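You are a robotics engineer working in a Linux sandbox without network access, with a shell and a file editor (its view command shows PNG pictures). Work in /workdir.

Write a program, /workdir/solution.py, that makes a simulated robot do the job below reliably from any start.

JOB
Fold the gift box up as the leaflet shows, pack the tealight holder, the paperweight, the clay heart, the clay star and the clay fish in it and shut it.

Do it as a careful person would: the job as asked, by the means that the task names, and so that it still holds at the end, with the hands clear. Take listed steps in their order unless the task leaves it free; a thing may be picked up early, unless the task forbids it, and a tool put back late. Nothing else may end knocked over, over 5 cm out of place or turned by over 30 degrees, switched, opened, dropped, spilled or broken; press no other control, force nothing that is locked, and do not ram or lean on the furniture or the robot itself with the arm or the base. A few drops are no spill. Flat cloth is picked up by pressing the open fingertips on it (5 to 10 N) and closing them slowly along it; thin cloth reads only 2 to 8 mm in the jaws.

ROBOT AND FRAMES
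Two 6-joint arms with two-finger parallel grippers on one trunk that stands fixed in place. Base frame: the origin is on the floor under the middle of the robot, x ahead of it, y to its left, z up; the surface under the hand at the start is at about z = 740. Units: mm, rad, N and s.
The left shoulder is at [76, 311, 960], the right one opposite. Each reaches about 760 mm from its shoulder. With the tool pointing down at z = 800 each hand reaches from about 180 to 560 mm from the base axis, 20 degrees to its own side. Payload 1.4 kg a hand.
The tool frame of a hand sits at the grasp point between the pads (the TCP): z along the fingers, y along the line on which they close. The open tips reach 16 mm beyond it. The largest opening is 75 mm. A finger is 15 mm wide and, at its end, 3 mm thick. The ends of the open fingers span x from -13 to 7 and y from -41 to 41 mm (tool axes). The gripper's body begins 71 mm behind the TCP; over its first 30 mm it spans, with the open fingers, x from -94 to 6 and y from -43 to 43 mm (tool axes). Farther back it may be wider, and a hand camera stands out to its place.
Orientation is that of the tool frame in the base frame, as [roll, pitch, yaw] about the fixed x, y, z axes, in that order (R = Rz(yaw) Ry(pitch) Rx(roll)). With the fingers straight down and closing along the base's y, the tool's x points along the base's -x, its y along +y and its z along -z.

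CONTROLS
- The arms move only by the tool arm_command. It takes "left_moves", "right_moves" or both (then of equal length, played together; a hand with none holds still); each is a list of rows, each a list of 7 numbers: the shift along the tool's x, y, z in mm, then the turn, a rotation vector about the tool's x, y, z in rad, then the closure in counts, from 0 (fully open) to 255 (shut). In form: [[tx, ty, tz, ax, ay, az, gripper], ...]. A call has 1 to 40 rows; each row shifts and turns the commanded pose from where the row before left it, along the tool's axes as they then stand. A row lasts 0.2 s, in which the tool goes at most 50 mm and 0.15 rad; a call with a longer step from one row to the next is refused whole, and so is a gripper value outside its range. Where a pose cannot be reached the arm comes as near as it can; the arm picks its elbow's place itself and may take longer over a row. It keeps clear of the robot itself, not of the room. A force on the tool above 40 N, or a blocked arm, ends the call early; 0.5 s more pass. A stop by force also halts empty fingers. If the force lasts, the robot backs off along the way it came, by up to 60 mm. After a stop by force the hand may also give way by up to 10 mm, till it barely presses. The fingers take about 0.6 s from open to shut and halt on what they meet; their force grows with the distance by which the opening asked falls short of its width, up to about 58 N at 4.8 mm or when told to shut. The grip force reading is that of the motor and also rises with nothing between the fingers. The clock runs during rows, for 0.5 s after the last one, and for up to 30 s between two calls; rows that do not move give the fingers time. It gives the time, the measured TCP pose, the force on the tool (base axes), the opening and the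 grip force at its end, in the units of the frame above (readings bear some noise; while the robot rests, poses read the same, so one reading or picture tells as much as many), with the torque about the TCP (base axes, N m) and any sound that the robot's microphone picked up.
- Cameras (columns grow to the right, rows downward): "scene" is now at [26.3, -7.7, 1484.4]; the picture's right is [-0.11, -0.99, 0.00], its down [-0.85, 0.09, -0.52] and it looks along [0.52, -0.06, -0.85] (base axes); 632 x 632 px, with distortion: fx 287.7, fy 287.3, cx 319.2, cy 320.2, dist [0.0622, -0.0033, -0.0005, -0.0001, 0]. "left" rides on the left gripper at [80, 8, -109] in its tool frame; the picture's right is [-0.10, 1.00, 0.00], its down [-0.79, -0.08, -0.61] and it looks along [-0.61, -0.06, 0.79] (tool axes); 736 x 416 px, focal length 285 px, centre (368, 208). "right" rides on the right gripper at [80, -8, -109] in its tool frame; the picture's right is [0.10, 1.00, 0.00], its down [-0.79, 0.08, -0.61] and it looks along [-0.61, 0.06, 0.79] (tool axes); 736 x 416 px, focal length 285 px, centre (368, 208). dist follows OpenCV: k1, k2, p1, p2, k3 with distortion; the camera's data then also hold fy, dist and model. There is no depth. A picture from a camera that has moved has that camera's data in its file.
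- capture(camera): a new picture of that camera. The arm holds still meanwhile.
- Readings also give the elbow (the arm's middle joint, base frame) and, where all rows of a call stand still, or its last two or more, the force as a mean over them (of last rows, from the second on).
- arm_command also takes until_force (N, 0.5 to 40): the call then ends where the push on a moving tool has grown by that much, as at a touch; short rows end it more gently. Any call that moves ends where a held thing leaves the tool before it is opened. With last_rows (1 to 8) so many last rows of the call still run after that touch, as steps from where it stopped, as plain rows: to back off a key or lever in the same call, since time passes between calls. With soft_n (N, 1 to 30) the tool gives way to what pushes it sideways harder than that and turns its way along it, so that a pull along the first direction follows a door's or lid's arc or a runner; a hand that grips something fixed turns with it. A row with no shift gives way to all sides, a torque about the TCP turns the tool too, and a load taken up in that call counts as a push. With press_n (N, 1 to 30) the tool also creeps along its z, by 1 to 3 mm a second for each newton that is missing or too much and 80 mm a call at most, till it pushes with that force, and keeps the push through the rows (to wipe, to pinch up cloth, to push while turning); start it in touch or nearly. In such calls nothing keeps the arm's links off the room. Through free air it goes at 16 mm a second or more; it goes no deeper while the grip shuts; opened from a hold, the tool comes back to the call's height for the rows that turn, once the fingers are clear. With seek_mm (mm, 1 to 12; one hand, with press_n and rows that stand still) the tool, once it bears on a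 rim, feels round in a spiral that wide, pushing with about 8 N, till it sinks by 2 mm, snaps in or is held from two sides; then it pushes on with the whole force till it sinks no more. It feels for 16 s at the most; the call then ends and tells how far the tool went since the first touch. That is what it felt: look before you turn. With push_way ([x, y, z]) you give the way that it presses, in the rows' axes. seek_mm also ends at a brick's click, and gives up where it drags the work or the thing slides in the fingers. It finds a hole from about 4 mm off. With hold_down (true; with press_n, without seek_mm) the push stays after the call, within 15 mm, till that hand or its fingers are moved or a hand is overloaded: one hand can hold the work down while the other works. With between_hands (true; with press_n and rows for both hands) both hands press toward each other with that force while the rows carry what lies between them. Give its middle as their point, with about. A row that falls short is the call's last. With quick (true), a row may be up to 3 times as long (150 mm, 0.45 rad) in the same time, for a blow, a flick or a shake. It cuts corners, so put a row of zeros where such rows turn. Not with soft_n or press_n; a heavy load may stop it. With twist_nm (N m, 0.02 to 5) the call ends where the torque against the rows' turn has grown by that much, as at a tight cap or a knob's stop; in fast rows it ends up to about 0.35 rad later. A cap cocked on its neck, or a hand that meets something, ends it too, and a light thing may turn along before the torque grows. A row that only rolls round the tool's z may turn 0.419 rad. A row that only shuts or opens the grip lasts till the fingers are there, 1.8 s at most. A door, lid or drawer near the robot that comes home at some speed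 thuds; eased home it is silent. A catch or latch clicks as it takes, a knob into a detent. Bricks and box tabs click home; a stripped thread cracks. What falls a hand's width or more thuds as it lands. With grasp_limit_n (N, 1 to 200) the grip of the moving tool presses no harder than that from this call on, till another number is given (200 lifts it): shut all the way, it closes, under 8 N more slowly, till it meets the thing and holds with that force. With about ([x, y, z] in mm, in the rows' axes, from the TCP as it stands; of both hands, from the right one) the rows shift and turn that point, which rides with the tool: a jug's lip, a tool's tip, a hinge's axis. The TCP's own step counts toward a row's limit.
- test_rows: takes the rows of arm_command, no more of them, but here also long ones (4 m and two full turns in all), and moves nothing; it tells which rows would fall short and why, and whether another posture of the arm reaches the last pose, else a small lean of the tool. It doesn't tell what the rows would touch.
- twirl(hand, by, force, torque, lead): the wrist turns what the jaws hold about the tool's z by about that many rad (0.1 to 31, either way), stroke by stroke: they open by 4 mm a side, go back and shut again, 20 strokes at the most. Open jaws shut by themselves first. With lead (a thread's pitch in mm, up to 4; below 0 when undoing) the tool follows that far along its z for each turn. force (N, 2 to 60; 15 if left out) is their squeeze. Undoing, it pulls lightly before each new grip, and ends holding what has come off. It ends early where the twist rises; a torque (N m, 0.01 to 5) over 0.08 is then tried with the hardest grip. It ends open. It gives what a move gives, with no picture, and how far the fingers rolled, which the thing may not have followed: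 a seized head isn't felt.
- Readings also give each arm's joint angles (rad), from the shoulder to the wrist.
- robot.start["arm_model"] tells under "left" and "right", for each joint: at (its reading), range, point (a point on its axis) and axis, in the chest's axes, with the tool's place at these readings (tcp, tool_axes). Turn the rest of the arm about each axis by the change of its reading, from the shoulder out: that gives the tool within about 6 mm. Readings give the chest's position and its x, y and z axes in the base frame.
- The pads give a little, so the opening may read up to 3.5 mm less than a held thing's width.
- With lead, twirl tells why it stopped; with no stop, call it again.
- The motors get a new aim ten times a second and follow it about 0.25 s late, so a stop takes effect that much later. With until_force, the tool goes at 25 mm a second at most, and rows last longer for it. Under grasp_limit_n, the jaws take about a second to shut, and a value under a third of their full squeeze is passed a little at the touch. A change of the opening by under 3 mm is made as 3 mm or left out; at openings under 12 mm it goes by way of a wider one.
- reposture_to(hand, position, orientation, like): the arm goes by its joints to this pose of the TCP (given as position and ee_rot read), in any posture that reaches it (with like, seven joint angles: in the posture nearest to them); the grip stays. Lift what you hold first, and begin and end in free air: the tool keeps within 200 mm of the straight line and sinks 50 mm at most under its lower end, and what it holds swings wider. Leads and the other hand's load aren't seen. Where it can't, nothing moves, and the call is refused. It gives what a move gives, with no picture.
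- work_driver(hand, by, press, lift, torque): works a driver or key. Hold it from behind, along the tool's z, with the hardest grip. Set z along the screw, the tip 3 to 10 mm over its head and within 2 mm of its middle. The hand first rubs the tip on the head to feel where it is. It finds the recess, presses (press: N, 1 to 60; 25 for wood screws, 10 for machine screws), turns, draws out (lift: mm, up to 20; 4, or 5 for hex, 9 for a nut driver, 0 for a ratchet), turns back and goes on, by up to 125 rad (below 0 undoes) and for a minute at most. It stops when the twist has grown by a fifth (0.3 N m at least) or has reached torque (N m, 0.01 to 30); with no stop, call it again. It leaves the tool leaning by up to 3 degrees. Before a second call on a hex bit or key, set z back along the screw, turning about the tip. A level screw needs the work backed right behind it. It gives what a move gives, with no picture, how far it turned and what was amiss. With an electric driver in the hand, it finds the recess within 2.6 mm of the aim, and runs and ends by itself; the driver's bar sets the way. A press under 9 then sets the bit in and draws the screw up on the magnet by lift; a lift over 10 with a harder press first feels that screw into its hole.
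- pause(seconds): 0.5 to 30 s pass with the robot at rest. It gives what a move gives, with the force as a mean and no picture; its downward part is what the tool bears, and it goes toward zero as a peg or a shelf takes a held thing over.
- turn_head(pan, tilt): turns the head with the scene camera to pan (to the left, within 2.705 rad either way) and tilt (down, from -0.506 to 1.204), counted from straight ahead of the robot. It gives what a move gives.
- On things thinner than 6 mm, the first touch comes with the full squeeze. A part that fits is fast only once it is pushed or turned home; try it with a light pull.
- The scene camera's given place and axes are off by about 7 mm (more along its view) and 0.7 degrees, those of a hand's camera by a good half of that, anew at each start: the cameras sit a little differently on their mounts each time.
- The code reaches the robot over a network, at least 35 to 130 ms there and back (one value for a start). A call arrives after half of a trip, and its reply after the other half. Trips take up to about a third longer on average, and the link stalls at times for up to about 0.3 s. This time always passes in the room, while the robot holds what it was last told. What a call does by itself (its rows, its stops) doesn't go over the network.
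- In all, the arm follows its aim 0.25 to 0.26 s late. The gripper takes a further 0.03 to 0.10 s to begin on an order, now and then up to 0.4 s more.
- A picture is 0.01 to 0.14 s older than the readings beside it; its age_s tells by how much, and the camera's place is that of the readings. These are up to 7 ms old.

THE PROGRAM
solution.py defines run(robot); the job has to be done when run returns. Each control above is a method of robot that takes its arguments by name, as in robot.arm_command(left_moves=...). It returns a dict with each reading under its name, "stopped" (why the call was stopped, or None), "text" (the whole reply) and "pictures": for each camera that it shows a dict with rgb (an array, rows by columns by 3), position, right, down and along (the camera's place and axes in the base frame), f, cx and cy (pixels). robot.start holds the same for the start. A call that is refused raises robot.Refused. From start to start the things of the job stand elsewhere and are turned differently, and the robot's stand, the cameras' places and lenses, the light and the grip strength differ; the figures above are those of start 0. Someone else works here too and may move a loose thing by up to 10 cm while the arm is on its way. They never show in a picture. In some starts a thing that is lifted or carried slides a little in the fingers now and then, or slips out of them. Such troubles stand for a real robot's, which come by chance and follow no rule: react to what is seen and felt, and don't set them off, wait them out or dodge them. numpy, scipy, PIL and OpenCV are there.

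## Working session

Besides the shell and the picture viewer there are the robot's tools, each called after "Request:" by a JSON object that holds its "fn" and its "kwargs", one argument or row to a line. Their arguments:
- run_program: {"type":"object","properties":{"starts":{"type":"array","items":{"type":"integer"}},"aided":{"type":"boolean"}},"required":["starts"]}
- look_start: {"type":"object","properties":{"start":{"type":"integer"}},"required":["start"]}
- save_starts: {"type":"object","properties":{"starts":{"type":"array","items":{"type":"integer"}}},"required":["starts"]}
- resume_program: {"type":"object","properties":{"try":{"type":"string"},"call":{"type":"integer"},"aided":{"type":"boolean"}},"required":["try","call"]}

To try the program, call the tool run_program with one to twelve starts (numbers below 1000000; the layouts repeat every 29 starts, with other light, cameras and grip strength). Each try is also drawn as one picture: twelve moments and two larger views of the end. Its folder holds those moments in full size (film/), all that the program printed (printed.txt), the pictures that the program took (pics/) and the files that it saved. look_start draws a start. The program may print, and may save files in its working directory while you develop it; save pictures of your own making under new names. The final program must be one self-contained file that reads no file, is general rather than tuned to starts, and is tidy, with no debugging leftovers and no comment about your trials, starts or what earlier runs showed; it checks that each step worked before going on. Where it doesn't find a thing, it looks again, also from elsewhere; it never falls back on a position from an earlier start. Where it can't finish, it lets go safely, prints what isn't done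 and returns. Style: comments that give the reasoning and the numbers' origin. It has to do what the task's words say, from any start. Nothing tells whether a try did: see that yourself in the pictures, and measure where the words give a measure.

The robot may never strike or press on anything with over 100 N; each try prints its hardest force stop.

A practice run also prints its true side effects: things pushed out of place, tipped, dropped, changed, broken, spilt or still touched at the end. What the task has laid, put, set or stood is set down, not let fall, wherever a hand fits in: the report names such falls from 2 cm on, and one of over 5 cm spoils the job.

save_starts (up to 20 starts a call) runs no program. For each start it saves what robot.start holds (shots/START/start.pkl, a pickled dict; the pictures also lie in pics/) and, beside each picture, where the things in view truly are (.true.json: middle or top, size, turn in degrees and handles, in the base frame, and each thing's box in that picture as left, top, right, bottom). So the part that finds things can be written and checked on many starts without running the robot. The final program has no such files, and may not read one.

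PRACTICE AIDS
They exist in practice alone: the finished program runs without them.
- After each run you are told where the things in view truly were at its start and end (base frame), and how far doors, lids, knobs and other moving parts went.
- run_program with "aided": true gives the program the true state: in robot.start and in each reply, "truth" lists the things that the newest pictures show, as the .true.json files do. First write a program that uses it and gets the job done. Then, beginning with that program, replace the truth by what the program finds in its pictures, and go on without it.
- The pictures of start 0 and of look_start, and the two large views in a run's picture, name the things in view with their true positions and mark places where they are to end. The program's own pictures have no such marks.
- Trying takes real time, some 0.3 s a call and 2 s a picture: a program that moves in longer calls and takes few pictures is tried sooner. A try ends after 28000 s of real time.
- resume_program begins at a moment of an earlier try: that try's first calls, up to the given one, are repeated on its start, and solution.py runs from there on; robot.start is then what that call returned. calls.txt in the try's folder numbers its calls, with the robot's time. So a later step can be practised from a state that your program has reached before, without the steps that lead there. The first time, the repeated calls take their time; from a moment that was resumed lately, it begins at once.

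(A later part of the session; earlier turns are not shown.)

```bash
cd /workdir && cat src/1core.py
```

```text
import re
from collections import namedtuple
from functools import partial
from itertools import product

import cv2
import numpy as np
from scipy.ndimage import maximum_filter1d
from scipy.optimize import least_squares
from scipy.spatial.distance import cdist
from scipy.spatial.transform import Rotation

TABLE = 740.0
HANDS = ("left", "right")
UP = np.array([0, 0, 1.0])
inv, norm = np.linalg.inv, np.linalg.norm


class Trouble(Exception):
    """A step cannot be done or did not go as planned."""


# ---------------------------------------------------------------- geometry

def turn(vector):
    return Rotation.from_rotvec(np.asarray(vector, float)).as_matrix()


def turn_of(matrix):
    return Rotation.from_matrix(matrix[:3, :3]).as_rotvec()


def about(axis, degrees):
    return turn(np.radians(degrees) * np.eye(3)["xyz".index(axis)])


def frame(axes=np.eye(3), origin=(0, 0, 0)):
    pose = np.eye(4)
    pose[:3, :3] = axes
    pose[:3, 3] = origin
    return pose


def small(x):
    return frame(turn(x[3:6]), x[:3])


def carry(pose, points):
    return np.asarray(points, float) @ pose[:3, :3].T + pose[:3, 3]


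def unit(vector):
    vector = np.asarray(vector, float)
    return vector / norm(vector, axis=-1, keepdims=True)


def on_table(x, y, yaw):
    return frame(turn([0, 0, yaw]), [x, y, TABLE])


def yaw_of(pose):
    return np.arctan2(pose[1, 0], pose[0, 0])


def between(a, b, share):
    return frame(a[:3, :3] @ turn(share * turn_of(a[:3, :3].T @ b[:3, :3])),
                 a[:3, 3] + share * (b[:3, 3] - a[:3, 3]))


def stance(facing, lean_x=0.0, lean_y=0.0):
    """Tool axes with the fingers down and the tool's x toward the azimuth `facing`;
    the wrist then leans toward +x and +y by the given degrees."""
    return about("y", lean_x) @ about("x", -lean_y) @ about("z", facing) @ np.diag([1.0, -1.0, -1.0])


# -------------------------------------------------------------------- arms

# The fingertip as the hand cameras show it (tool axes): 11 mm wide, 2.7 mm thick.
TIP_FRONT, TIP_BACK, TIP_Z, TIP_THICK = 6.5, -4.8, 14.8, 2.7
TIP = np.array([1, 0, TIP_Z])
OPEN = 75.0


def hand_balls(opening):
    """Balls (x, y, z, radius; tool axes) that cover a hand, measured in the other hand's pictures."""
    finger = np.array([(1, 1.5, 9, 6), (-3, 3, -4, 10), (-9, 6, -22, 16), (-10, 14, -44, 18), (-38, 14, -47, 17),
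                       (-8, 16, -62, 18), (-41, 16, -62, 18), (-74, 16, -62, 18)]) + [0, opening / 2, 0, 0]
    body = [(x, y, -76, 21) for x in (-76, -44, -12) for y in (-25, 25)] \
        + [(-44, 0, z, 34) for z in (-105, -135, -165, -195)] \
        + [(x, 0, -122, 9) for x in (5, 25, 45, 65)] + [(87, 0, -121, 23)]
    return np.vstack([finger, finger * [1, -1, 1, 1], body])


def apart(a, b):
    """The least distance between two sets of balls."""
    return (cdist(a[:, :3], b[:, :3]) - a[:, 3:] - b[:, 3]).min(initial=999)


# One row's aim: the tool's true pose, the opening, and the push (N, and N mm about the TCP).
Aim = namedtuple("Aim", "pose opening push", defaults=(None, np.zeros(6)))


class Arm:
    """One arm: the maker's kinematics, and corrections fitted to the hand camera's pictures."""

    JOINTS = [0, 1, 3, 4, 5, 6]      # the third reading belongs to no joint
    # Expected size of each correction: joint zeros, base shift and turn, camera
    # shift and turn, sag per N m of gravity, and play.
    SPREAD = np.r_[.02, .015, .015, .06, .04, .05, [12] * 3, [.012] * 3, [3] * 3, [.005] * 3,
                   .0001, .0006, .0006, .0015, .0015, .0001, [.001] * 6]
    STIFFNESS = np.array([80, 80, 80, 10, 10, 10.])      # N m a rad, from pressing on the table
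    LEAD = 104                       # mm; an aim much farther ahead counts as a blocked arm
    USUAL = np.r_[[0] * 18, 0, .0004, .0004, .0036, .0022, 0, 0, 0, 0, .002, .002, 0]

    def __init__(self, start, name):
        self.name = name
        self.side = 1 if name == "left" else -1
        model = start["arm_model"][name]
        chest = frame(np.array(start["chest axes"]).T, start["chest position"])
        self.at, self.limits, points, axes = (np.array(model[key], float)[self.JOINTS]
                                              for key in ("at", "range", "point", "axis"))
        self.limits[2, 0] = .42      # with a straighter elbow the arm lags by centimetres and seconds
        self.points, self.axes = carry(chest, points), unit(axes) @ chest[:3, :3].T
        self.tool = chest @ frame(turn(turn_of(np.array(model["tool_axes"]).T)), model["tcp"])
        s = self.side
        self.given_mount = frame(turn(turn_of(np.array([[-.0975 * s, -.787, -.6092],
                                                        [.9952, -.0771 * s, -.0596 * s],
                                                        [0, -.6121, .7907]]))), [80.15, 7.8 * s, -109.3])
        self.fix = self.USUAL.copy()
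        self.push = np.zeros(6)
        self.read(start)
        self.command = self.reading
        self.aim = self.pose
        self.aim_joints = self.joints
        self.opening = self.gap

    def read(self, reply):
        self.joints = np.array(reply[self.name + "_joint angles"], float)[self.JOINTS]
        self.reading = frame(Rotation.from_euler("xyz", reply[self.name + "_ee_rot"]).as_matrix(),
                             reply[self.name + "_position"])
        self.gap = reply[self.name + "_finger_gap"]
        self.force = np.array(reply[self.name + "_ft_force"], float)
        self.squeeze = reply[self.name + "_finger_force"]

    def chain(self, joints):
        """The tool's pose by the maker's model, with each joint's place and axis."""
        pose, points, axes = np.eye(4), [], []
        for point, axis, r in zip(self.points, self.axes, turn(self.axes * (joints - self.at)[:, None])):
            points.append(pose[:3, :3] @ point + pose[:3, 3])
            axes.append(pose[:3, :3] @ axis)
            pose = pose @ frame(r, point - r @ point)
        return pose @ self.tool, np.array(points), np.array(axes)

    def gravity(self, joints, push=np.zeros(6)):
        """The load on each joint (N m): gravity, from rough link masses, less the tool's push."""
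        tool, p, axes = self.chain(joints)
        centres = np.array([p[0], (p[1] + p[2]) / 2, (p[2] + p[3]) / 2, p[4], p[5], (p[5] + tool[:3, 3]) / 2])
        weights = np.triu(np.tile(9.81e-3 * np.array([0, 1.4, 1.0, .45, .4, .7]), (6, 1)))
        levers = weights @ centres - weights.sum(1)[:, None] * p
        return levers[:, 0] * axes[:, 1] - levers[:, 1] * axes[:, 0] \
            - (np.cross(axes, tool[:3, 3] - p) @ push[:3] + axes @ push[3:]) / 1000

    def bend(self, joints, fix, torque=None):
        torque = self.gravity(joints) if torque is None else torque
        return fix[:6] + fix[18:24] * torque + fix[24:30] * np.tanh(torque / .1)

    def seat(self, fix):
        return frame(origin=self.points[0]) @ small(fix[6:12]) @ frame(origin=-self.points[0])

    def true_pose(self, joints, fix=None, torque=None):
        fix = self.fix if fix is None else fix
        return self.seat(fix) @ self.chain(joints + self.bend(joints, fix, torque))[0]

    @property
    def pose(self):
        """Where the tool truly is. The pose reading is finer than the joint readings."""
        return self.true_pose(self.joints, torque=self.gravity(self.joints, self.push)) \
            @ inv(self.chain(self.joints)[0]) @ self.reading

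    @property
    def mount(self):
        return self.given_mount @ small(self.fix[12:18])

    def solve(self, goal, seed=None, push=np.zeros(6)):
        """Joint readings at which the tool truly is at goal, and by how many mm they miss it."""
        joints = np.array([0, .8, 1.3, .8, 1.57, 0]) if seed is None else seed.copy()
        goal = inv(self.seat(self.fix)) @ goal
        for step in range(50):
            if step < 3 or step % 4 == 0:
                bend = self.bend(joints, self.fix, self.gravity(joints, push))
            tool, points, axes = self.chain(joints + bend)
            miss = np.r_[goal[:3, 3] - tool[:3, 3], 200 * turn_of(goal[:3, :3] @ tool[:3, :3].T)]
            if norm(miss) < .03:
                break
            slope = np.vstack([np.cross(axes, tool[:3, 3] - points).T, 200 * axes.T])
            change = np.linalg.solve(slope.T @ slope + (10 + miss @ miss / 2) * np.eye(6), slope.T @ miss)
            joints = np.clip(joints + change, *self.limits.T)
        return joints, norm(miss)

    def wind_up(self, joints, push):
        """How far the joints' aims must lead for the soft arm to give that push, or the share of it that it may."""
        tool, points, axes = self.chain(joints)
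        levers = np.cross(axes, tool[:3, 3] - points)
        lead = (levers @ push[:3] + axes @ push[3:]) / 1000 / self.STIFFNESS
        share = self.LEAD / max(self.LEAD, norm(lead @ levers))
        return lead * share, share

    def make_up(self, extra, aim, most, plane):
        """The further push (N), at most `most`, that makes up what the fingertips miss of an aim.
        Both count only in a plane, given as the matrix that projects onto it."""
        tool, points, axes = self.chain(self.joints)
        levers = np.cross(axes, carry(tool, TIP) - points) @ plane
        give = levers.T @ (levers / (1000 * self.STIFFNESS[:, None]))      # mm a newton
        extra = extra + .8 * np.linalg.solve(give + np.eye(3), plane @ self.miss(aim))
        return extra * min(1, most / (norm(extra) + 1e-9))

    def miss(self, aim):
        return carry(aim.pose, TIP) - carry(self.pose, TIP)

    def balls(self, joints, opening):
        """Balls that cover the hand, the wrist and the forearm."""
        tool, p, _ = self.chain(joints + self.bend(joints, self.fix))
        hand = hand_balls(opening)
        arm = [p[2] + s * (p[3] - p[2]) for s in np.linspace(0, 1, 7)] + [p[4], (p[3] + p[4]) / 2]
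        centres = carry(self.seat(self.fix), np.vstack([carry(tool, hand[:, :3]), arm]))
        return np.c_[centres, np.r_[hand[:, 3], [50] * 9]]

    def room(self, joints):
        """By how many mm a posture keeps off the joints' limits, a stretched elbow and the robot's own
        front. That front is at x = 157 up to z = 915, and the robot keeps even an open hand off it."""
        limits = np.minimum(joints - self.limits[:, 0], self.limits[:, 1] - joints) @ np.diag([100, 100, 45, 100, 100, 100])
        hand = hand_balls(OPEN)
        x, _, z = carry(self.chain(joints)[0], hand[:, :3]).T - hand[:, 3]
        return min(*limits, np.maximum(x - 157, z - 915).min())


def pushing(aim, extra):
    """The Aim with a further push at the fingertips."""
    return aim._replace(push=aim.push + np.r_[extra, np.cross(aim.pose[:3, :3] @ TIP, extra)])


def closure(opening):
    return float(np.clip(255 * (1 - opening / OPEN), 0, 255))


class Rig:
    """Moves the hands through true poses and keeps the readings."""

    def __init__(self, robot):
        self.robot = robot
        self.arms = {name: Arm(robot.start, name) for name in HANDS}
        self.left, self.right = self.arms["left"], self.arms["right"]
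        self.reply = robot.start

    def take(self, reply):
        self.reply = reply
        for arm in self.arms.values():
            arm.read(reply)
        odd = [l for l in reply["text"].split("\n") if not l.startswith(("time", "left_", "right_", "chest", "head", "left joints", "right joints", "stops so", "stopped in"))]  # DEV
        for a in self.arms.values():  # DEV
            if norm((a.command - a.reading)[:3, 3]) > 111 and not reply["stopped"]: log("  lead", a.name, round(norm((a.command - a.reading)[:3, 3])), round(norm(turn_of(inv(a.command) @ a.reading)), 2))  # DEV
        if odd or reply["stopped"]: log("  !!", reply["time"], reply["stopped"], odd)  # DEV

    def rows(self, aims):
        """The rows that take each arm to its Aim. The robot allows 50 mm and 0.15 rad a row."""
        goals, rows = {}, []
        for arm, aim in aims.items():
            arm.aim, arm.opening, arm.push = aim
            arm.aim_joints, miss = arm.solve(arm.aim, arm.aim_joints, arm.push)
            if miss > 1: log("  !! miss", arm.name, round(miss, 1), arm.aim_joints.round(2))  # DEV
            goals[arm] = arm.chain(arm.aim_joints + arm.wind_up(arm.aim_joints, arm.push)[0])[0]
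        near = apart(*[a.balls(a.aim_joints, a.opening) for a in self.arms.values()]); self.nearest = min(near, getattr(self, "nearest", 999))  # DEV
        ways = [inv(arm.command) @ goal for arm, goal in goals.items()]
        for left in range(int(max(max(norm(way[:3, 3]) / 49, norm(turn_of(way)) / .148) for way in ways)) + 1, 0, -1):
            rows.append({})
            for arm, goal in goals.items():
                way = inv(arm.command) @ goal
                row = np.r_[way[:3, 3], turn_of(way)] / left
                arm.command = arm.command @ small(row)
                rows[-1][arm.name + "_moves"] = [*row.tolist(), closure(arm.opening)]
        return rows

    def play(self, tracks, carrying=False, **options):
        """Runs lists of Aims together, one list an arm."""
        steps = [{arm: track[min(index, len(track) - 1)] for arm, track in tracks.items()}
                 for index in range(max(map(len, tracks.values())))]
        rows = [(index, row) for index, aims in enumerate(steps) for row in self.rows(aims)]
        for first in range(0, len(rows), 40):
            part = [row for _, row in rows[first:first + 40]]
            self.take(self.robot.arm_command(**{key: [row[key] for row in part] for key in part[0]}, **options))
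            stopped = self.reply["stopped"] or ""
            if not stopped and "out of reach" not in self.reply["text"]:
                continue
            # The robot's own aims have left ours: after a stop, those of both hands are where the hands are.
            wanted = {arm: Aim(arm.aim, arm.opening, arm.push) for arm in self.arms.values()}
            for arm in self.arms.values() if stopped else tracks:
                arm.command, arm.aim, arm.aim_joints, arm.push = arm.reading, arm.pose, arm.joints, np.zeros(6)
            if carrying or "left the tool" not in stopped:
                raise Trouble(stopped or "a pose was out of reach")
            # Card that yields between the jaws counts as a lost load, so the pushes are built up again.
            index = rows[min(first + int(re.search(r"row (\d+)", stopped).group(1)), len(rows)) - 1][0]
            self.play({arm: self.track(arm, aim, 9) for arm, aim in {**wanted, **steps[index]}.items()}, **options)
            return self.play({arm: [aims[arm] for aims in steps[index:]] for arm in tracks}, **options)

    @staticmethod
    def track(arm, goals, step=25.0):
        """Rows of at most `step` mm, and a third as many newtons, from the arm's aim through Aims."""
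        rows, last = [], Aim(arm.aim, arm.opening, arm.push)
        for goal in goals if isinstance(goals, list) else [goals]:
            goal = goal._replace(opening=last.opening) if goal.opening is None else goal
            way = inv(last.pose) @ goal.pose
            count = int(np.ceil(max(.5, norm(way[:3, 3]) / step, norm(goal.push[:3] - last.push[:3]) / (step / 3),
                                    norm(turn_of(way)) / min(.13, step / 100))))
            rows += [Aim(between(last.pose, goal.pose, s), goal.opening, last.push + s * (goal.push - last.push))
                     for s in np.arange(1, count + 1) / count]
            last = goal
        return rows

    def move(self, arm, goals, step=25.0, **options):
        self.play({arm: self.track(arm, goals, step)}, **options)

    def steer(self, arm, aims, most, crease, step=8):
        """Goes through pushing Aims. The card never resists quite as foreseen, so what the fingertips
        miss across the crease is made up by a further push of at most `most` N."""
        extra, across = np.zeros(3), np.eye(3) - np.outer(crease, crease)
        for aim in aims:
            for _ in range(3):
                self.move(arm, pushing(aim, extra), step)
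                note(self, "steer", arm, aim, extra)  # DEV
                spent, extra = norm(extra) > most - .1, arm.make_up(extra, aim, most, across)
                if spent or norm(across @ arm.miss(aim)) < 6:
                    break

    def wait(self, seconds):
        self.take(self.robot.pause(seconds=seconds))

    def picture(self, camera):
        reply = self.robot.capture(camera=camera)
        keep(self, camera, reply)  # DEV
        return reply["pictures"][camera]
```

```bash
cd /workdir && cat src/5fold.py
```

```text
# ------------------------------------------------------------------ the folds

# A crease that has given takes about this moment (N mm) to fold on, and springs back to
# six tenths of the angle at which it was held. So a wall that is to stand goes to 150 degrees.
MOMENT = 190.0
HOLD = 21.0          # N on the card; with the joints' friction, much more would read as an overload
MIDWAY = 10.0        # the y at which both hands reach their ears
FRONT = np.array([0, 1.0, 0])
LID = -LID_END - TOP_Y


def hold_for(name):
    """Where (best first) and with what force the other hand holds the card while a panel is pushed inward:
    in line with that push, lest the box spin, and a little against it."""
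    out = PANELS[name].out
    spots = [(-out[0] * x, -195) for x in (20, 35, 50)] if "wing" in name \
        else [(-out[0] * x, y) for y in (-25, -55) for x in (25, 45, 65)] if "side" in name \
        else [(x, -160 if name == "flap" else -45) for x in (0, -30, 30)]
    return spots, HOLD * (.28 * out - UP)


def landing(aim):
    """Aims that touch down before they press; a hand that arrives with its full push would strike."""
    return [aim._replace(push=aim.push * newtons / norm(aim.push[:3])) for newtons in (0, 0, .7, 1.5, 3)] + [aim]


class Folder(Packer):
    def press_plan(self, arm, spots, force, others, poses=()):
        """A Plan to press the card down at one of the spots (best first) with the shut fingers, in the stance that
        keeps farthest from the balls `others`; with `poses`, also when the box has slid to those."""
        things, best = self.obstacles(), Plan(-99, -99, arm, None)
        for (rank, spot), facing, (lean_x, lean_y) in product(enumerate(spots), (180, 150, 210, 120, 240), (
                (0, 10), (0, 25), (0, 35), (-18, 20), (18, 20), (-15, 33), (-30, 10))):
            aim = self.put(stance(facing, lean_x, lean_y * arm.side), np.r_[spot, CARD], force=force)
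            aims = [aim] + [self.slid(aim, pose) for pose in poses]
            joints = arm.solve(aim.pose)[0]
            (lead, share), balls = arm.wind_up(joints, aim.push), arm.balls(joints, 0)
            # A wrist that is wound up far makes the fingertip wander, and takes from the push.
            dislike = 25 * np.abs(lead[3:]).sum() + 30 * (1 - share) + rank
            # The robot keeps its own arms apart by their aims, which lead the hands.
            margin = min(30, apart(balls, others), apart(arm.balls(joints + lead, 0), others), 3 * apart(balls, things),
                         3 * (balls[:, 2] - balls[:, 3] - TABLE + 10).min(), *(3 * self.table.inside(carry(a.pose, TIP)) - 20 for a in aims))
            if margin - dislike > best.score:
                margin = min(margin, 2 * self.margin(arm, aims))
                best = max(best, Plan(margin, margin - dislike, arm, aim), key=lambda plan: plan.score)
        return best

    def slid(self, aim, pose):
        motion = pose @ inv(self.box)
        return Aim(motion @ aim.pose, aim.opening, (aim.push.reshape(2, 3) @ motion[:3, :3].T).ravel())

    def press(self, arm, aim):
        self.move(arm, landing(aim), 9)

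    def slide(self, goal):
        """Slides the blank to a pose. The fingertips grip the card only a little better than the table does,
        so they turn it only when they press far apart: on its very ends, as long as those lie flat."""
        self.clear_table(goal)
        start, holds, others = self.box, {}, np.zeros((0, 4))
        for arm, end, flat, folded in ((self.right, "flap", -320, -235), (self.left, "top", 168, 30)):
            y = folded if end in self.pinched or self.angles[end] + self.angles[PANELS[end].parent] > 10 else flat
            margin, _, _, holds[arm] = self.press_plan(arm, [(x, y) for x in (0, -30, 30, 60)], -12 * UP, others, [goal])
            if margin < 2:
                raise Trouble(f"the {arm.name} hand has no room to slide the box")
            others = self.swept(arm, [holds[arm]])
        self.travel_together({arm: raised(aim, 10) for arm, aim in holds.items()})
        self.check_box()
        self.play({arm: self.track(arm, landing(aim), 9) for arm, aim in holds.items()})
        ways = {arm: self.slid(aim, goal).pose[:3, 3] - aim.pose[:3, 3] for arm, aim in holds.items()}
        # The table's friction takes about 5 N of each hand.
        pulls = {arm: way * min(1 / 3, 5 / (norm(way) + 1e-9)) for arm, way in ways.items()}
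        shares = np.linspace(0, 1, int(max(map(norm, ways.values())) / 7) + 3)
        self.play({arm: [pushing(self.slid(aim, between(start, goal, share)), pulls[arm]) for share in shares] for arm, aim in holds.items()})
        holds, self.box = {arm: self.slid(aim, goal) for arm, aim in holds.items()}, goal
        for _ in range(3):
            for arm in holds if _ == 2 else (): note(self, "slid", arm, holds[arm], pulls[arm])  # DEV
            pulls = {arm: arm.make_up(pulls[arm], aim, 8, np.diag([1, 1, 0])) for arm, aim in holds.items()}
            self.play({arm: self.track(arm, pushing(aim, pulls[arm]), 5) for arm, aim in holds.items()})
        self.play({arm: self.track(arm, Aim(arm.pose, 0, aim.push), 9) for arm, aim in holds.items()})
        for arm in holds:
            self.let_go(arm)

    def choose(self, planner, spots=(), force=-HOLD * UP):
        """The planner's best Plan, and the Plan by which the other hand presses on one of the spots meanwhile."""
        plans = [max(planner(), key=lambda plan: plan.score - 100 * (plan.margin < 3))]
        if spots and plans[0].margin >= 3:
            _, _, arm, parts = plans[0]
            plans.append(self.press_plan(self.left if arm is self.right else self.right, spots, force, self.swept(arm, sum(parts, []))))
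        return min(plan.margin for plan in plans), plans

    def place_for(self, places, *task):
        """The first of the places (x, y) at which a task has 11 mm to spare, or else the best; and its margin."""
        here, options = self.box, [(-99, 0, self.box)]
        for x, y in places:
            self.box = on_table(x, y, 0)
            if self.table.inside([x, y]) > 45 and self.table.off_leaflet(as_balls(carry(self.box, rims(self.angles)), 0)) > 3:
                options.append((self.choose(*task)[0], -len(options), self.box))
                if options[-1][0] >= 11:
                    break
        self.box = here
        return max(options)[::-2]

    def centre(self):
        """Slides the blank square and midway between the arms. It lies as near as its near side allows,
        because its far side is at the end of their reach."""
        goal = self.place_for([(x, MIDWAY) for x in range(367, 500, 5)], lambda: self.pinch_plans("near side"))[0]
        for _ in range(3):
            if np.abs(carry(inv(goal) @ self.box, OUTLINE) - OUTLINE).max() < 10:
                return
            self.attempt(lambda: self.slide(goal))

    def begin(self, *task):
        """Brings the working hand to the start of a task, and has the other hand hold the card down.
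        Where the hands have little room, the box is first slid to a better place."""
        for slides in range(4):
            self.clear_table()
            margin, (plan, *holds) = self.choose(*task)
            log("  plan", plan.arm.name, round(plan.margin, 1), round(plan.score, 1), plan.parts[0][0].pose[:3, 2], *[(round(h.margin), h.parts and carry(inv(self.box) @ h.parts.pose, TIP)) for h in holds])  # DEV
            if margin >= (7 if slides < 2 else 3) or slides == 3:
                break
            goal, better = self.place_for([(self.box[0, 3] + way * dx, MIDWAY + dy) for dy in (0, -35, 35)
                                           for dx in (0, 12, 24, 36, 50, 65, 80) for way in (-1, 1)][1:], *task)
            if better < max(3, margin + 3):
                break
            self.attempt(lambda: self.slide(goal))
        if margin < 3:
            raise Trouble("the hands have no room for the next fold")
        self.travel_together({plan.arm: plan.parts[0][0], **{hold.arm: raised(hold.parts, 10) for hold in holds}})
        self.check_box()
        for hold in holds:
            self.press(hold.arm, hold.parts)
            note(self, "hold", hold.arm, hold.parts, hold.arm.force)  # DEV
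        return plan.arm, self.left if plan.arm is self.right else self.right, plan.parts

    # A flat panel offers nothing to get under. One fingertip slides along the table up to its edge, the other
    # comes down inside its crease, and the hand nips and tips over that one. This leaves the edge some mm up.

    def pinch_plans(self, name, dip=7):
        """`dip` is how many degrees the hand first tips toward the nipping finger; the card's thickness makes 3."""
        hinge, out = PANELS[name].hinge * [1, 1, 0], PANELS[name].out
        spindle, inset = np.cross(out, UP), 9
        # The wall top and the inner wall are pinched together, at the tab; they share the bend, so they tip farther.
        nip, top = (58 + inset, 26) if name == "top" else (length_of(name) + inset, 20)
        if "side" in name:
            arm, stances = self.left, [(along, stance(90, 0, lean), (abs(lean - 10) + along / 4) / 4) for lean, along in (
                (10, 20), (0, 45), (10, 45), (20, 65), (30, 65), (-15, 45), (-25, 45))]
        elif "wing" in name:
            arm, stances = self.right, [(0, stance(270, 0, lean), abs(lean + 10) / 4) for lean in (-10, 0, -20, 15)]
        else:
            arm = self.left if name == "top" else self.right
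            stances = [(-46 * (name == "top"), stance(180, lean), abs(lean) / 4) for lean in (0, -12, 12)]
        for along, axes, dislike in stances:
            anchor = hinge + along * np.abs(spindle) - inset * out + CARD * UP

            def aim(tilt, press, push, opening=nip, off=0):
                """The arm pushes inward, as the standing finger alone would not hold against the nip."""
                tipped = turn(np.radians(tilt) * spindle) @ axes
                if tilt < -3:
                    return self.put(tipped, anchor + (nip + off) * out - CARD * UP, nip, out, -press * UP - push * out)
                return self.put(tipped, anchor, nip, -out, -press * UP - push * out)._replace(opening=opening)

            plan = self.rate(arm, [
                [raised(aim(-dip, 0, 0, off=9), 14), aim(-dip, 0, 0, off=9), aim(-dip, 2, 0, off=9), aim(-dip, 2, 3), aim(-dip, 2, 8)],
                [aim(-2, 6, 8), aim(1, 15, 8)] + [aim(2, 15, 8, nip - 14)] * 5,
                [aim(tilt, 15, 8, nip - 14) for tilt in np.arange(3, top + 1, 1.5)],
                [aim(top, 15, 3, nip - 14), aim(top, 12, 0, OPEN), aim(top, 12, 0, OPEN), aim(top / 2, 4, 0, OPEN)]], dislike)
            # The standing finger needs the table under it.
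            yield plan._replace(margin=min(plan.margin, self.table.inside(carry(self.box, anchor)) - 5))

    def pinch(self, name, dip):
        arm, holder, (meet, nip, tip, leave) = self.begin(lambda: self.pinch_plans(name, dip), *hold_for(name))
        self.move(arm, meet[1:], 5)
        note(self, "met", arm, meet[-1], tilt=True)  # DEV
        self.move(arm, nip[:2], 6)
        note(self, "stood", arm, nip[1], tilt=True)  # DEV
        self.play({arm: nip[2:]}, grasp_limit_n=9)
        note(self, "nip", arm, nip[-1], tilt=True)  # DEV
        self.play({arm: tip})
        note(self, "tipped", arm, tip[-1], tilt=True)  # DEV
        self.wait(4)
        note(self, "waited", arm, tip[-1], tilt=True)  # DEV
        held = arm.gap > tip[-1].opening + 3
        self.move(arm, leave, 9)
        self.let_go(arm)
        self.let_go(holder)
        if not held:
            raise Trouble(f"the edge of the {name} slipped out of the pinch")
        self.pinched.add(name)

    def arc_plans(self, name, angle):
        """A finger's flat inner face gets under the raised edge and folds the panel over.
        The finger must not overhang the panel, or it would press the edge down."""
        panel, length = PANELS[name], length_of(name)
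        out, rest = panel.out, max(self.angles[name], 8)
        if "side" in name:
            arm, hinge = self.left, panel.hinge + [0, 20, 0]
            stances = [(stance(90, outward * out[0], lean), abs(outward - 4) / 3 + abs(lean - 22) / 3)
                       for outward in (4, 0, 10) for lean in (22, 12, 30)]
        elif "wing" in name:
            arm, hinge = self.right, panel.hinge + [0, 15, 0]
            stances = [(stance(270, outward * out[0], lean), abs(outward - 4) / 2 + abs(lean + 28) / 3)
                       for outward in (4, 1) for lean in (-28, -18, -8)]
        else:
            arm, hinge = self.right, panel.hinge
            stances = [(stance(180, lean_x, -5), abs(lean_x) / 3) for lean_x in (0, -15, 12)]
        for axes, dislike in stances:
            def aim(x, z, opening, push=(0, 0, 0)):
                return self.put(axes, hinge + x * out + z * UP, opening, out, push)

            lift, fold, radius = [aim(length + 7, 25, OPEN), aim(length + 7, 0, OPEN)], [], length - 13
            bite = min(length * np.sin(np.radians(rest)), 11)
            lift.append(aim(length * np.cos(np.radians(rest)), 0, OPEN, -3 * out))
            for a in np.radians(np.arange(rest, 42, 5)):
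                lift.append(aim(length * np.cos(a), length * np.sin(a) - bite, OPEN, -7 * out))
            for a in np.arange(angle, max(44, rest), -3)[::-1]:
                c, s = np.cos(np.radians(a)), np.sin(np.radians(a))
                force, opening = np.interp(a, [50, 90, 150], [6, 5.5, 7]), np.interp(a, [40, 80], [OPEN, 34])
                if a < 90:
                    fold.append(aim(length * c + s, length * s - 14, opening, force * (.5 * c * UP - out)))
                else:
                    fold.append(aim(radius * c + s, radius * s - c, opening, force * (c * UP - s * out)))
            end = length * np.cos(np.radians(.55 * angle)) + 10
            yield self.rate(arm, [lift, fold, [aim(min(-12, end - 26), length - 8, 34), aim(end, length - 5, 34), aim(end, length + 25, 34)]], dislike)

    def follow(self, arm, holder, aims, out):
        """Pushes a panel through close-set Aims. The aim keeps a little ahead of where the fingertip has got to,
        and the push grows or eases by how it keeps up. An aim far ahead would draw it down toward the crease."""
        def tip(pose, opening):
            return carry(pose, tip_of(pose[:3, :3], out, opening))

        across, held = np.outer(out, out) + np.outer(UP, UP), carry(holder.pose, TIP)
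        tips, at, gain, aside, stuck = np.array([tip(aim.pose, aim.opening) for aim in aims]), 0, 1.0, np.zeros(3), 0
        while at < len(aims) - 2 and stuck < 6:
            ahead = min(at + 4, len(aims) - 1)
            # The holding finger tells how far the box has slid.
            slid = (carry(holder.pose, TIP) - held) @ out * out
            aim = Aim(frame(origin=slid) @ aims[ahead].pose, aims[ahead].opening, gain * aims[at + 1].push)
            self.move(arm, pushing(aim, aside), 8)
            misses = (tips + slid - tip(arm.pose, arm.gap)) @ across
            now = norm(misses, axis=1).argmin()
            log(f"    follow {len(aims) - 1 - now} gain {gain:.2f} miss {misses[now] @ self.box[:3, :3]} slid {slid @ out:.1f}", changes(self))  # DEV
            gain = np.clip(gain + .05 * (ahead - now - 1), .5, 1.7)
            aside = np.clip(aside + .12 * misses[now], -2.5, 2.5)
            at, stuck = max(at, now), 0 if now > at else stuck + 1

    def arc(self, name, angle, dwell):
        arm, holder, (lift, fold, leave) = self.begin(lambda: self.arc_plans(name, angle), *hold_for(name))
        self.pinched.discard(name)
        self.move(arm, lift[1:], 10)
        self.follow(arm, holder, fold, self.box[:3, :3] @ PANELS[name].out)
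        self.wait(dwell)
        note(self, "dwelt", arm, fold[-1])  # DEV
        self.move(arm, leave, 14)
        self.let_go(holder)

    def lift_edge(self, name):
        """Pinches a panel unless its edge is up."""
        loose = ("top", "inner") if name == "top" else (name,)
        for dip in (7, 9, 5, 7, 9, 5):
            if name in self.pinched or sum(self.angles[panel] for panel in loose) > 25:
                return
            self.attempt(lambda: self.pinch(name, dip))
        if name not in self.pinched:
            raise Trouble(f"the edge of the {name} does not come up")

    def achieve(self, goal, done, action, guesses, edge=None):
        """Repeats an action until the picture shows its goal."""
        for attempt in range(5):
            if edge:
                self.lift_edge(edge)
            self.attempt(lambda: action(attempt), guesses)
            if done(attempt):
                return
        raise Trouble(f"could not {goal}")

    def fold_up(self, name, angle, enough):
        """Folds a side, a wing or the flap. A crease sets further the longer it is held."""
        self.achieve(f"fold the {name} up", lambda attempt: self.angles[name] > enough - 2 * attempt,
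                     lambda attempt: self.arc(name, angle, (14 if "side" in name else 5) + 4 * attempt),
                     [{name: a} for a in range(0, 111, 5)], name)

    def ear_plans(self, arm, ear, angle):
        """The jaws take an ear flat and the hand rolls about its crease."""
        panel, rest, start = PANELS[ear], self.angles[PANELS[ear].parent], self.angles[ear]
        upright = panel_pose(ear, {ear: 0, panel.parent: 90})[:3, :3]
        for facing, lean in ((0, 22), (0, 10), (180, 0), (180, -15)):
            grip = stance(90 * panel.out[1] + facing, 0, lean * panel.out[1])

            def aim(a, opening, side=85, twist=None):
                axes = panel_pose(ear, {ear: a if twist is None else twist, panel.parent: 85})[:3, :3] @ upright.T @ grip
                tip = carry(panel_pose(ear, {ear: a, panel.parent: side}), panel.hinge + 38 * panel.out + 2 * PANELS[panel.parent].out)
                return Aim(self.box @ frame(axes, tip - axes @ TIP), opening)

            # Coming in already turned ahead saves the wrist some of its roll.
            for ahead in (0, 15, 30):
                astride = aim(start, 50, rest, start + ahead)
                take = [raised(astride, 45), astride, aim(start, 25, (rest + 85) / 2, start + ahead), aim(start + ahead, 0)]
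                roll = [aim(a, 0) for a in np.linspace(start + ahead, angle, 13)]
                leave = [aim(a, 0) for a in np.linspace(angle, 90, 4)] + [aim(88, 30), aim(88, 30, rest), raised(aim(88, 30, rest), 45)]
                yield self.rate(arm, [take, roll, leave], .15 * ahead)

    def fold_ear(self, ear):
        """An ear that stays out would stand edge-on against its wall as that rises."""
        front = "front" in ear

        def action(attempt):
            arm, holder, (take, roll, leave) = self.begin(
                lambda: self.ear_plans(self.left if front else self.right, ear, 148 + 4 * attempt if front else 162),
                [(0, -200), (0, -160)] if front else [(0, 112), (0, 70)])
            self.move(arm, take[1:] + take[-1:] * 4, 12, grasp_limit_n=30)
            self.move(arm, roll, 10)
            self.wait(5 + 3 * attempt)
            note(self, "dwelt", arm, roll[-1])  # DEV
            self.move(arm, leave, 12)
            self.let_go(holder)

        side = PANELS[ear].parent
        self.achieve(f"fold the {ear} in", lambda attempt: self.angles[ear] > (68 if front else 76) - 2 * attempt, action,
                     [{ear: a, side: self.angles[side]} for a in range(-15, 111, 5)])

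    # The double front wall: its top crease is folded over while the wall still lies flat, the wall is
    # hoisted by the inner wall that then stands, and one hand rolls both in until the tabs click.

    @staticmethod
    def inner_wall(angle, reach):
        return underside("inner", reach, -5, top=angle - min(angle / 2, 8), inner=min(angle / 2, 8))

    def prise_plans(self):
        """Of two creases so close together, one takes all the bend. A push along the card favours the inner one,
        so a slanting finger gets under the edge and lifts it squarely."""
        length, finger = length_of("inner"), about("x", -45)[:, 2]
        for lean_x in (0, -12, 12):
            def aim(place, push=(0, 0, 0)):
                return self.put(stance(180, 0, 45) @ about("y", lean_x), place, 28, FRONT, push)

            foot, lift = np.array([-5, INNER_EDGE, 2]), []
            under = [aim(foot + 10 * FRONT + 35 * UP), aim(foot + 8 * FRONT), aim(foot + 8 * FRONT, -3 * UP),
                     aim(foot - 10 * FRONT, -2 * FRONT - 3 * UP), aim(foot - 12 * FRONT, -2 * FRONT)]
            for angle in (22, 30, 38, 46, 56, 66, 76):
                # The edge rides on the finger's face until the card is as steep as that.
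                point, onward, inward = self.inner_wall(angle, length)
                lift.append(aim(point - 16 * (finger if angle < 45 else onward), MOMENT / 45 * min(1, (angle - 10) / 20) * inward))
            leave = [aim(self.inner_wall(angle, length - 16)[0]) for angle in (76, 55, 35)]
            yield self.rate(self.left, [under, lift, leave + [Aim(leave[-1].pose @ frame(origin=[0, 0, -35]), 28)]], abs(lean_x) / 3)

    def prise_top(self):
        arm, holder, (under, lift, leave) = self.begin(self.prise_plans, [(x, 108) for x in (-15, -5, -25)])
        self.pinched.discard("top")
        self.move(arm, under[1:], 10)
        note(self, "under", arm, under[-1])  # DEV
        self.steer(arm, lift, 3, self.box[:3, 0])
        self.wait(3)
        self.move(arm, leave, 14)
        self.let_go(holder)

    def crease_plans(self):
        length, rest = length_of("inner"), self.angles["top"] + self.angles["inner"]
        for lean_x in (0, -15, 12):
            def aim(place, push=(0, 0, 0)):
                return self.put(stance(180, lean_x, 28), place + TIP_THICK * FRONT, force=push)

            fold, finger = [], about("x", -19)[:, 2]      # the finger's face is 9 degrees steeper than the hand
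            for angle in np.linspace(min(rest, 50), 155, 9):
                point, onward, inward = self.inner_wall(angle, length)
                # While the card overhangs, a level push leaves the front wall lying.
                way = inward if angle > 90 else unit(inward - FRONT)
                fold.append(aim(point - 15 * (finger if angle < 71 else onward), MOMENT / (length - 15 * (angle > 71)) * np.clip((angle - rest) / 35, 0, 1) * way))
            behind = Aim(frame(origin=12 * self.box[:3, 1]) @ fold[0].pose, 0)
            leave = [aim(self.inner_wall(a, length - 15)[0]) for a in np.linspace(155, 70, 4)] + [aim(self.inner_wall(70, length + 25)[0] + 5 * FRONT)]
            yield self.rate(self.left, [[raised(behind, 30), behind], fold, leave], abs(lean_x) / 3)

    def crease_top(self):
        arm, holder, (behind, fold, leave) = self.begin(self.crease_plans, *hold_for("top"))
        self.move(arm, behind[1], 12)
        self.steer(arm, fold, 3.5, self.box[:3, 0])
        self.wait(4)
        note(self, "dwelt", arm, fold[-1])  # DEV
        self.move(arm, leave, 14)
        self.let_go(holder)

    def hoist_plans(self):
        for lean_x in (0, -15, 12):
            def aim(front, slope, opening, push=0):
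                pose = panel_pose("inner", {"front": front, "top": slope - front - 10, "inner": 10})
                axes = about("x", slope - 90) @ stance(180, lean_x)
                tip = carry(pose, [-6, INNER_EDGE - 24, CARD / 2])
                inward = self.box[:3, :3] @ underside("front", 0, front=front)[2]
                return Aim(self.box @ frame(axes, tip - axes @ TIP), opening, np.r_[push * inward, 0, 0, 0])

            take = [raised(aim(0, 90, 60), 40), aim(0, 90, 60), aim(0, 90, 30)] + [aim(0, 90, 0)] * 4
            hoist = [aim(a, 90 + .6 * a, 0, 3.5) for a in np.linspace(8, 46, 5)]
            drop = [aim(25, 115, 0), aim(25, 115, 40), aim(25, 115, 40), raised(aim(25, 115, 40), 40)]
            yield self.rate(self.left, [take, hoist, drop], abs(lean_x) / 3)

    def hoist_front(self):
        arm, holder, (take, hoist, drop) = self.begin(self.hoist_plans, *hold_for("top"))
        self.move(arm, take[1:], 12, grasp_limit_n=30)
        self.move(arm, hoist, 8)
        self.wait(5)
        note(self, "dwelt", arm, hoist[-1])  # DEV
        self.move(arm, drop, 12)
        self.let_go(holder)

    def roll_plans(self):
        def aim(y, z, lean, opening, push=(0, 0, 0), press=0):
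            """The outer fingertip at (y, z) pushes the wall; the inner one presses the inner wall down."""
            axes = stance(180, 0, lean)
            aim = self.put(axes, np.array([-6, y, z]), opening, FRONT, push)
            return aim._replace(push=aim.push + self.put(axes, 0, opening, -FRONT, -press * UP).push)

        rise = []
        for angle in (30, 45, 62, 76, 88):
            # The wall's edge first rides on the finger's face; from 62 degrees on the fingertip pushes.
            reach = 51 if angle < 62 else 35
            point, _, inward = underside("front", reach, front=angle)
            point = point - (angle < 62) * 16 * about("x", -28)[:, 2]
            rise.append(aim(point[1], point[2], 28, OPEN, np.interp(angle, [30, 55], [60, 170]) / reach * inward))
        # The jaws close over the inner wall's end, come upright and go down; low down they snap the tabs home.
        roll = [aim(88, z, lean, opening, -push * FRONT, press) for z, lean, opening, push, press in (
            (36, 40, OPEN, 4, 0), (36, 40, 48, 4, 0), (36, 30, 48, 3.5, 1), (36, 21, 48, 2, 4), (36, 11, 44, 1, 5.5),
            (32, 2, 42, 1.5, 5), (25, 0, 38, 1, 7), (16, 0, 33, 1, 7), (6, 0, 33, 1, 6), (6, 0, 33, 2, 2))]
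        snap = [aim(88, 6, 0, max(gap, 10), -2 * FRONT)._replace(opening=gap) for gap in (28, 24, 20, 16, 12, 8, 0) for _ in range(3)]
        leave = [Aim(snap[-1].pose, 35)] * 4 + [raised(Aim(snap[-1].pose, opening), height) for opening, height in ((35, 30), (60, 80))]
        yield self.rate(self.left, [[aim(165, 70, 28, OPEN), aim(148, 7, 28, OPEN)], rise, roll, snap, leave])

    def roll_front(self):
        arm, holder, (under, rise, roll, snap, leave) = self.begin(self.roll_plans, *hold_for("top"))
        self.move(arm, under[1:], 14)
        self.steer(arm, rise, 2.5, self.box[:3, 0])
        self.steer(arm, roll, 4, self.box[:3, 0], 5)
        self.move(arm, snap, 5)
        note(self, "snap", arm, snap[-1])  # DEV
        self.move(arm, leave, 12)
        self.let_go(holder)

    def fold_front(self):
        def latched():
            return self.angles["front"] > 76 and self.angles["top"] + self.angles["inner"] > 135

        loose = [{"front": front, "top": top, "inner": inner} for front in (0, 12, 24, 36, 50, 62) for top in (0, 20, 35, 50, 65, 80, 95)
                 for inner in (10, 45)[:1 + (top > 60)]] + [{"front": 89.5, "top": 88, "inner": 91}]
        for _ in range(10):
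            bent = self.angles["top"] + self.angles["inner"]
            if bent < 28:
                self.lift_edge("top")
            self.attempt(self.prise_top if bent < 28 else self.crease_top if bent < 70
                         else self.hoist_front if self.angles["front"] < 13 else self.roll_front, loose)
            if latched():
                # The tabs square the box up.
                self.angles.update({name: 89.6 for name in PANELS if "side" in name or "front" in name}, top=88, inner=91)
                return
        raise Trouble("the front wall's tabs do not click home")
```

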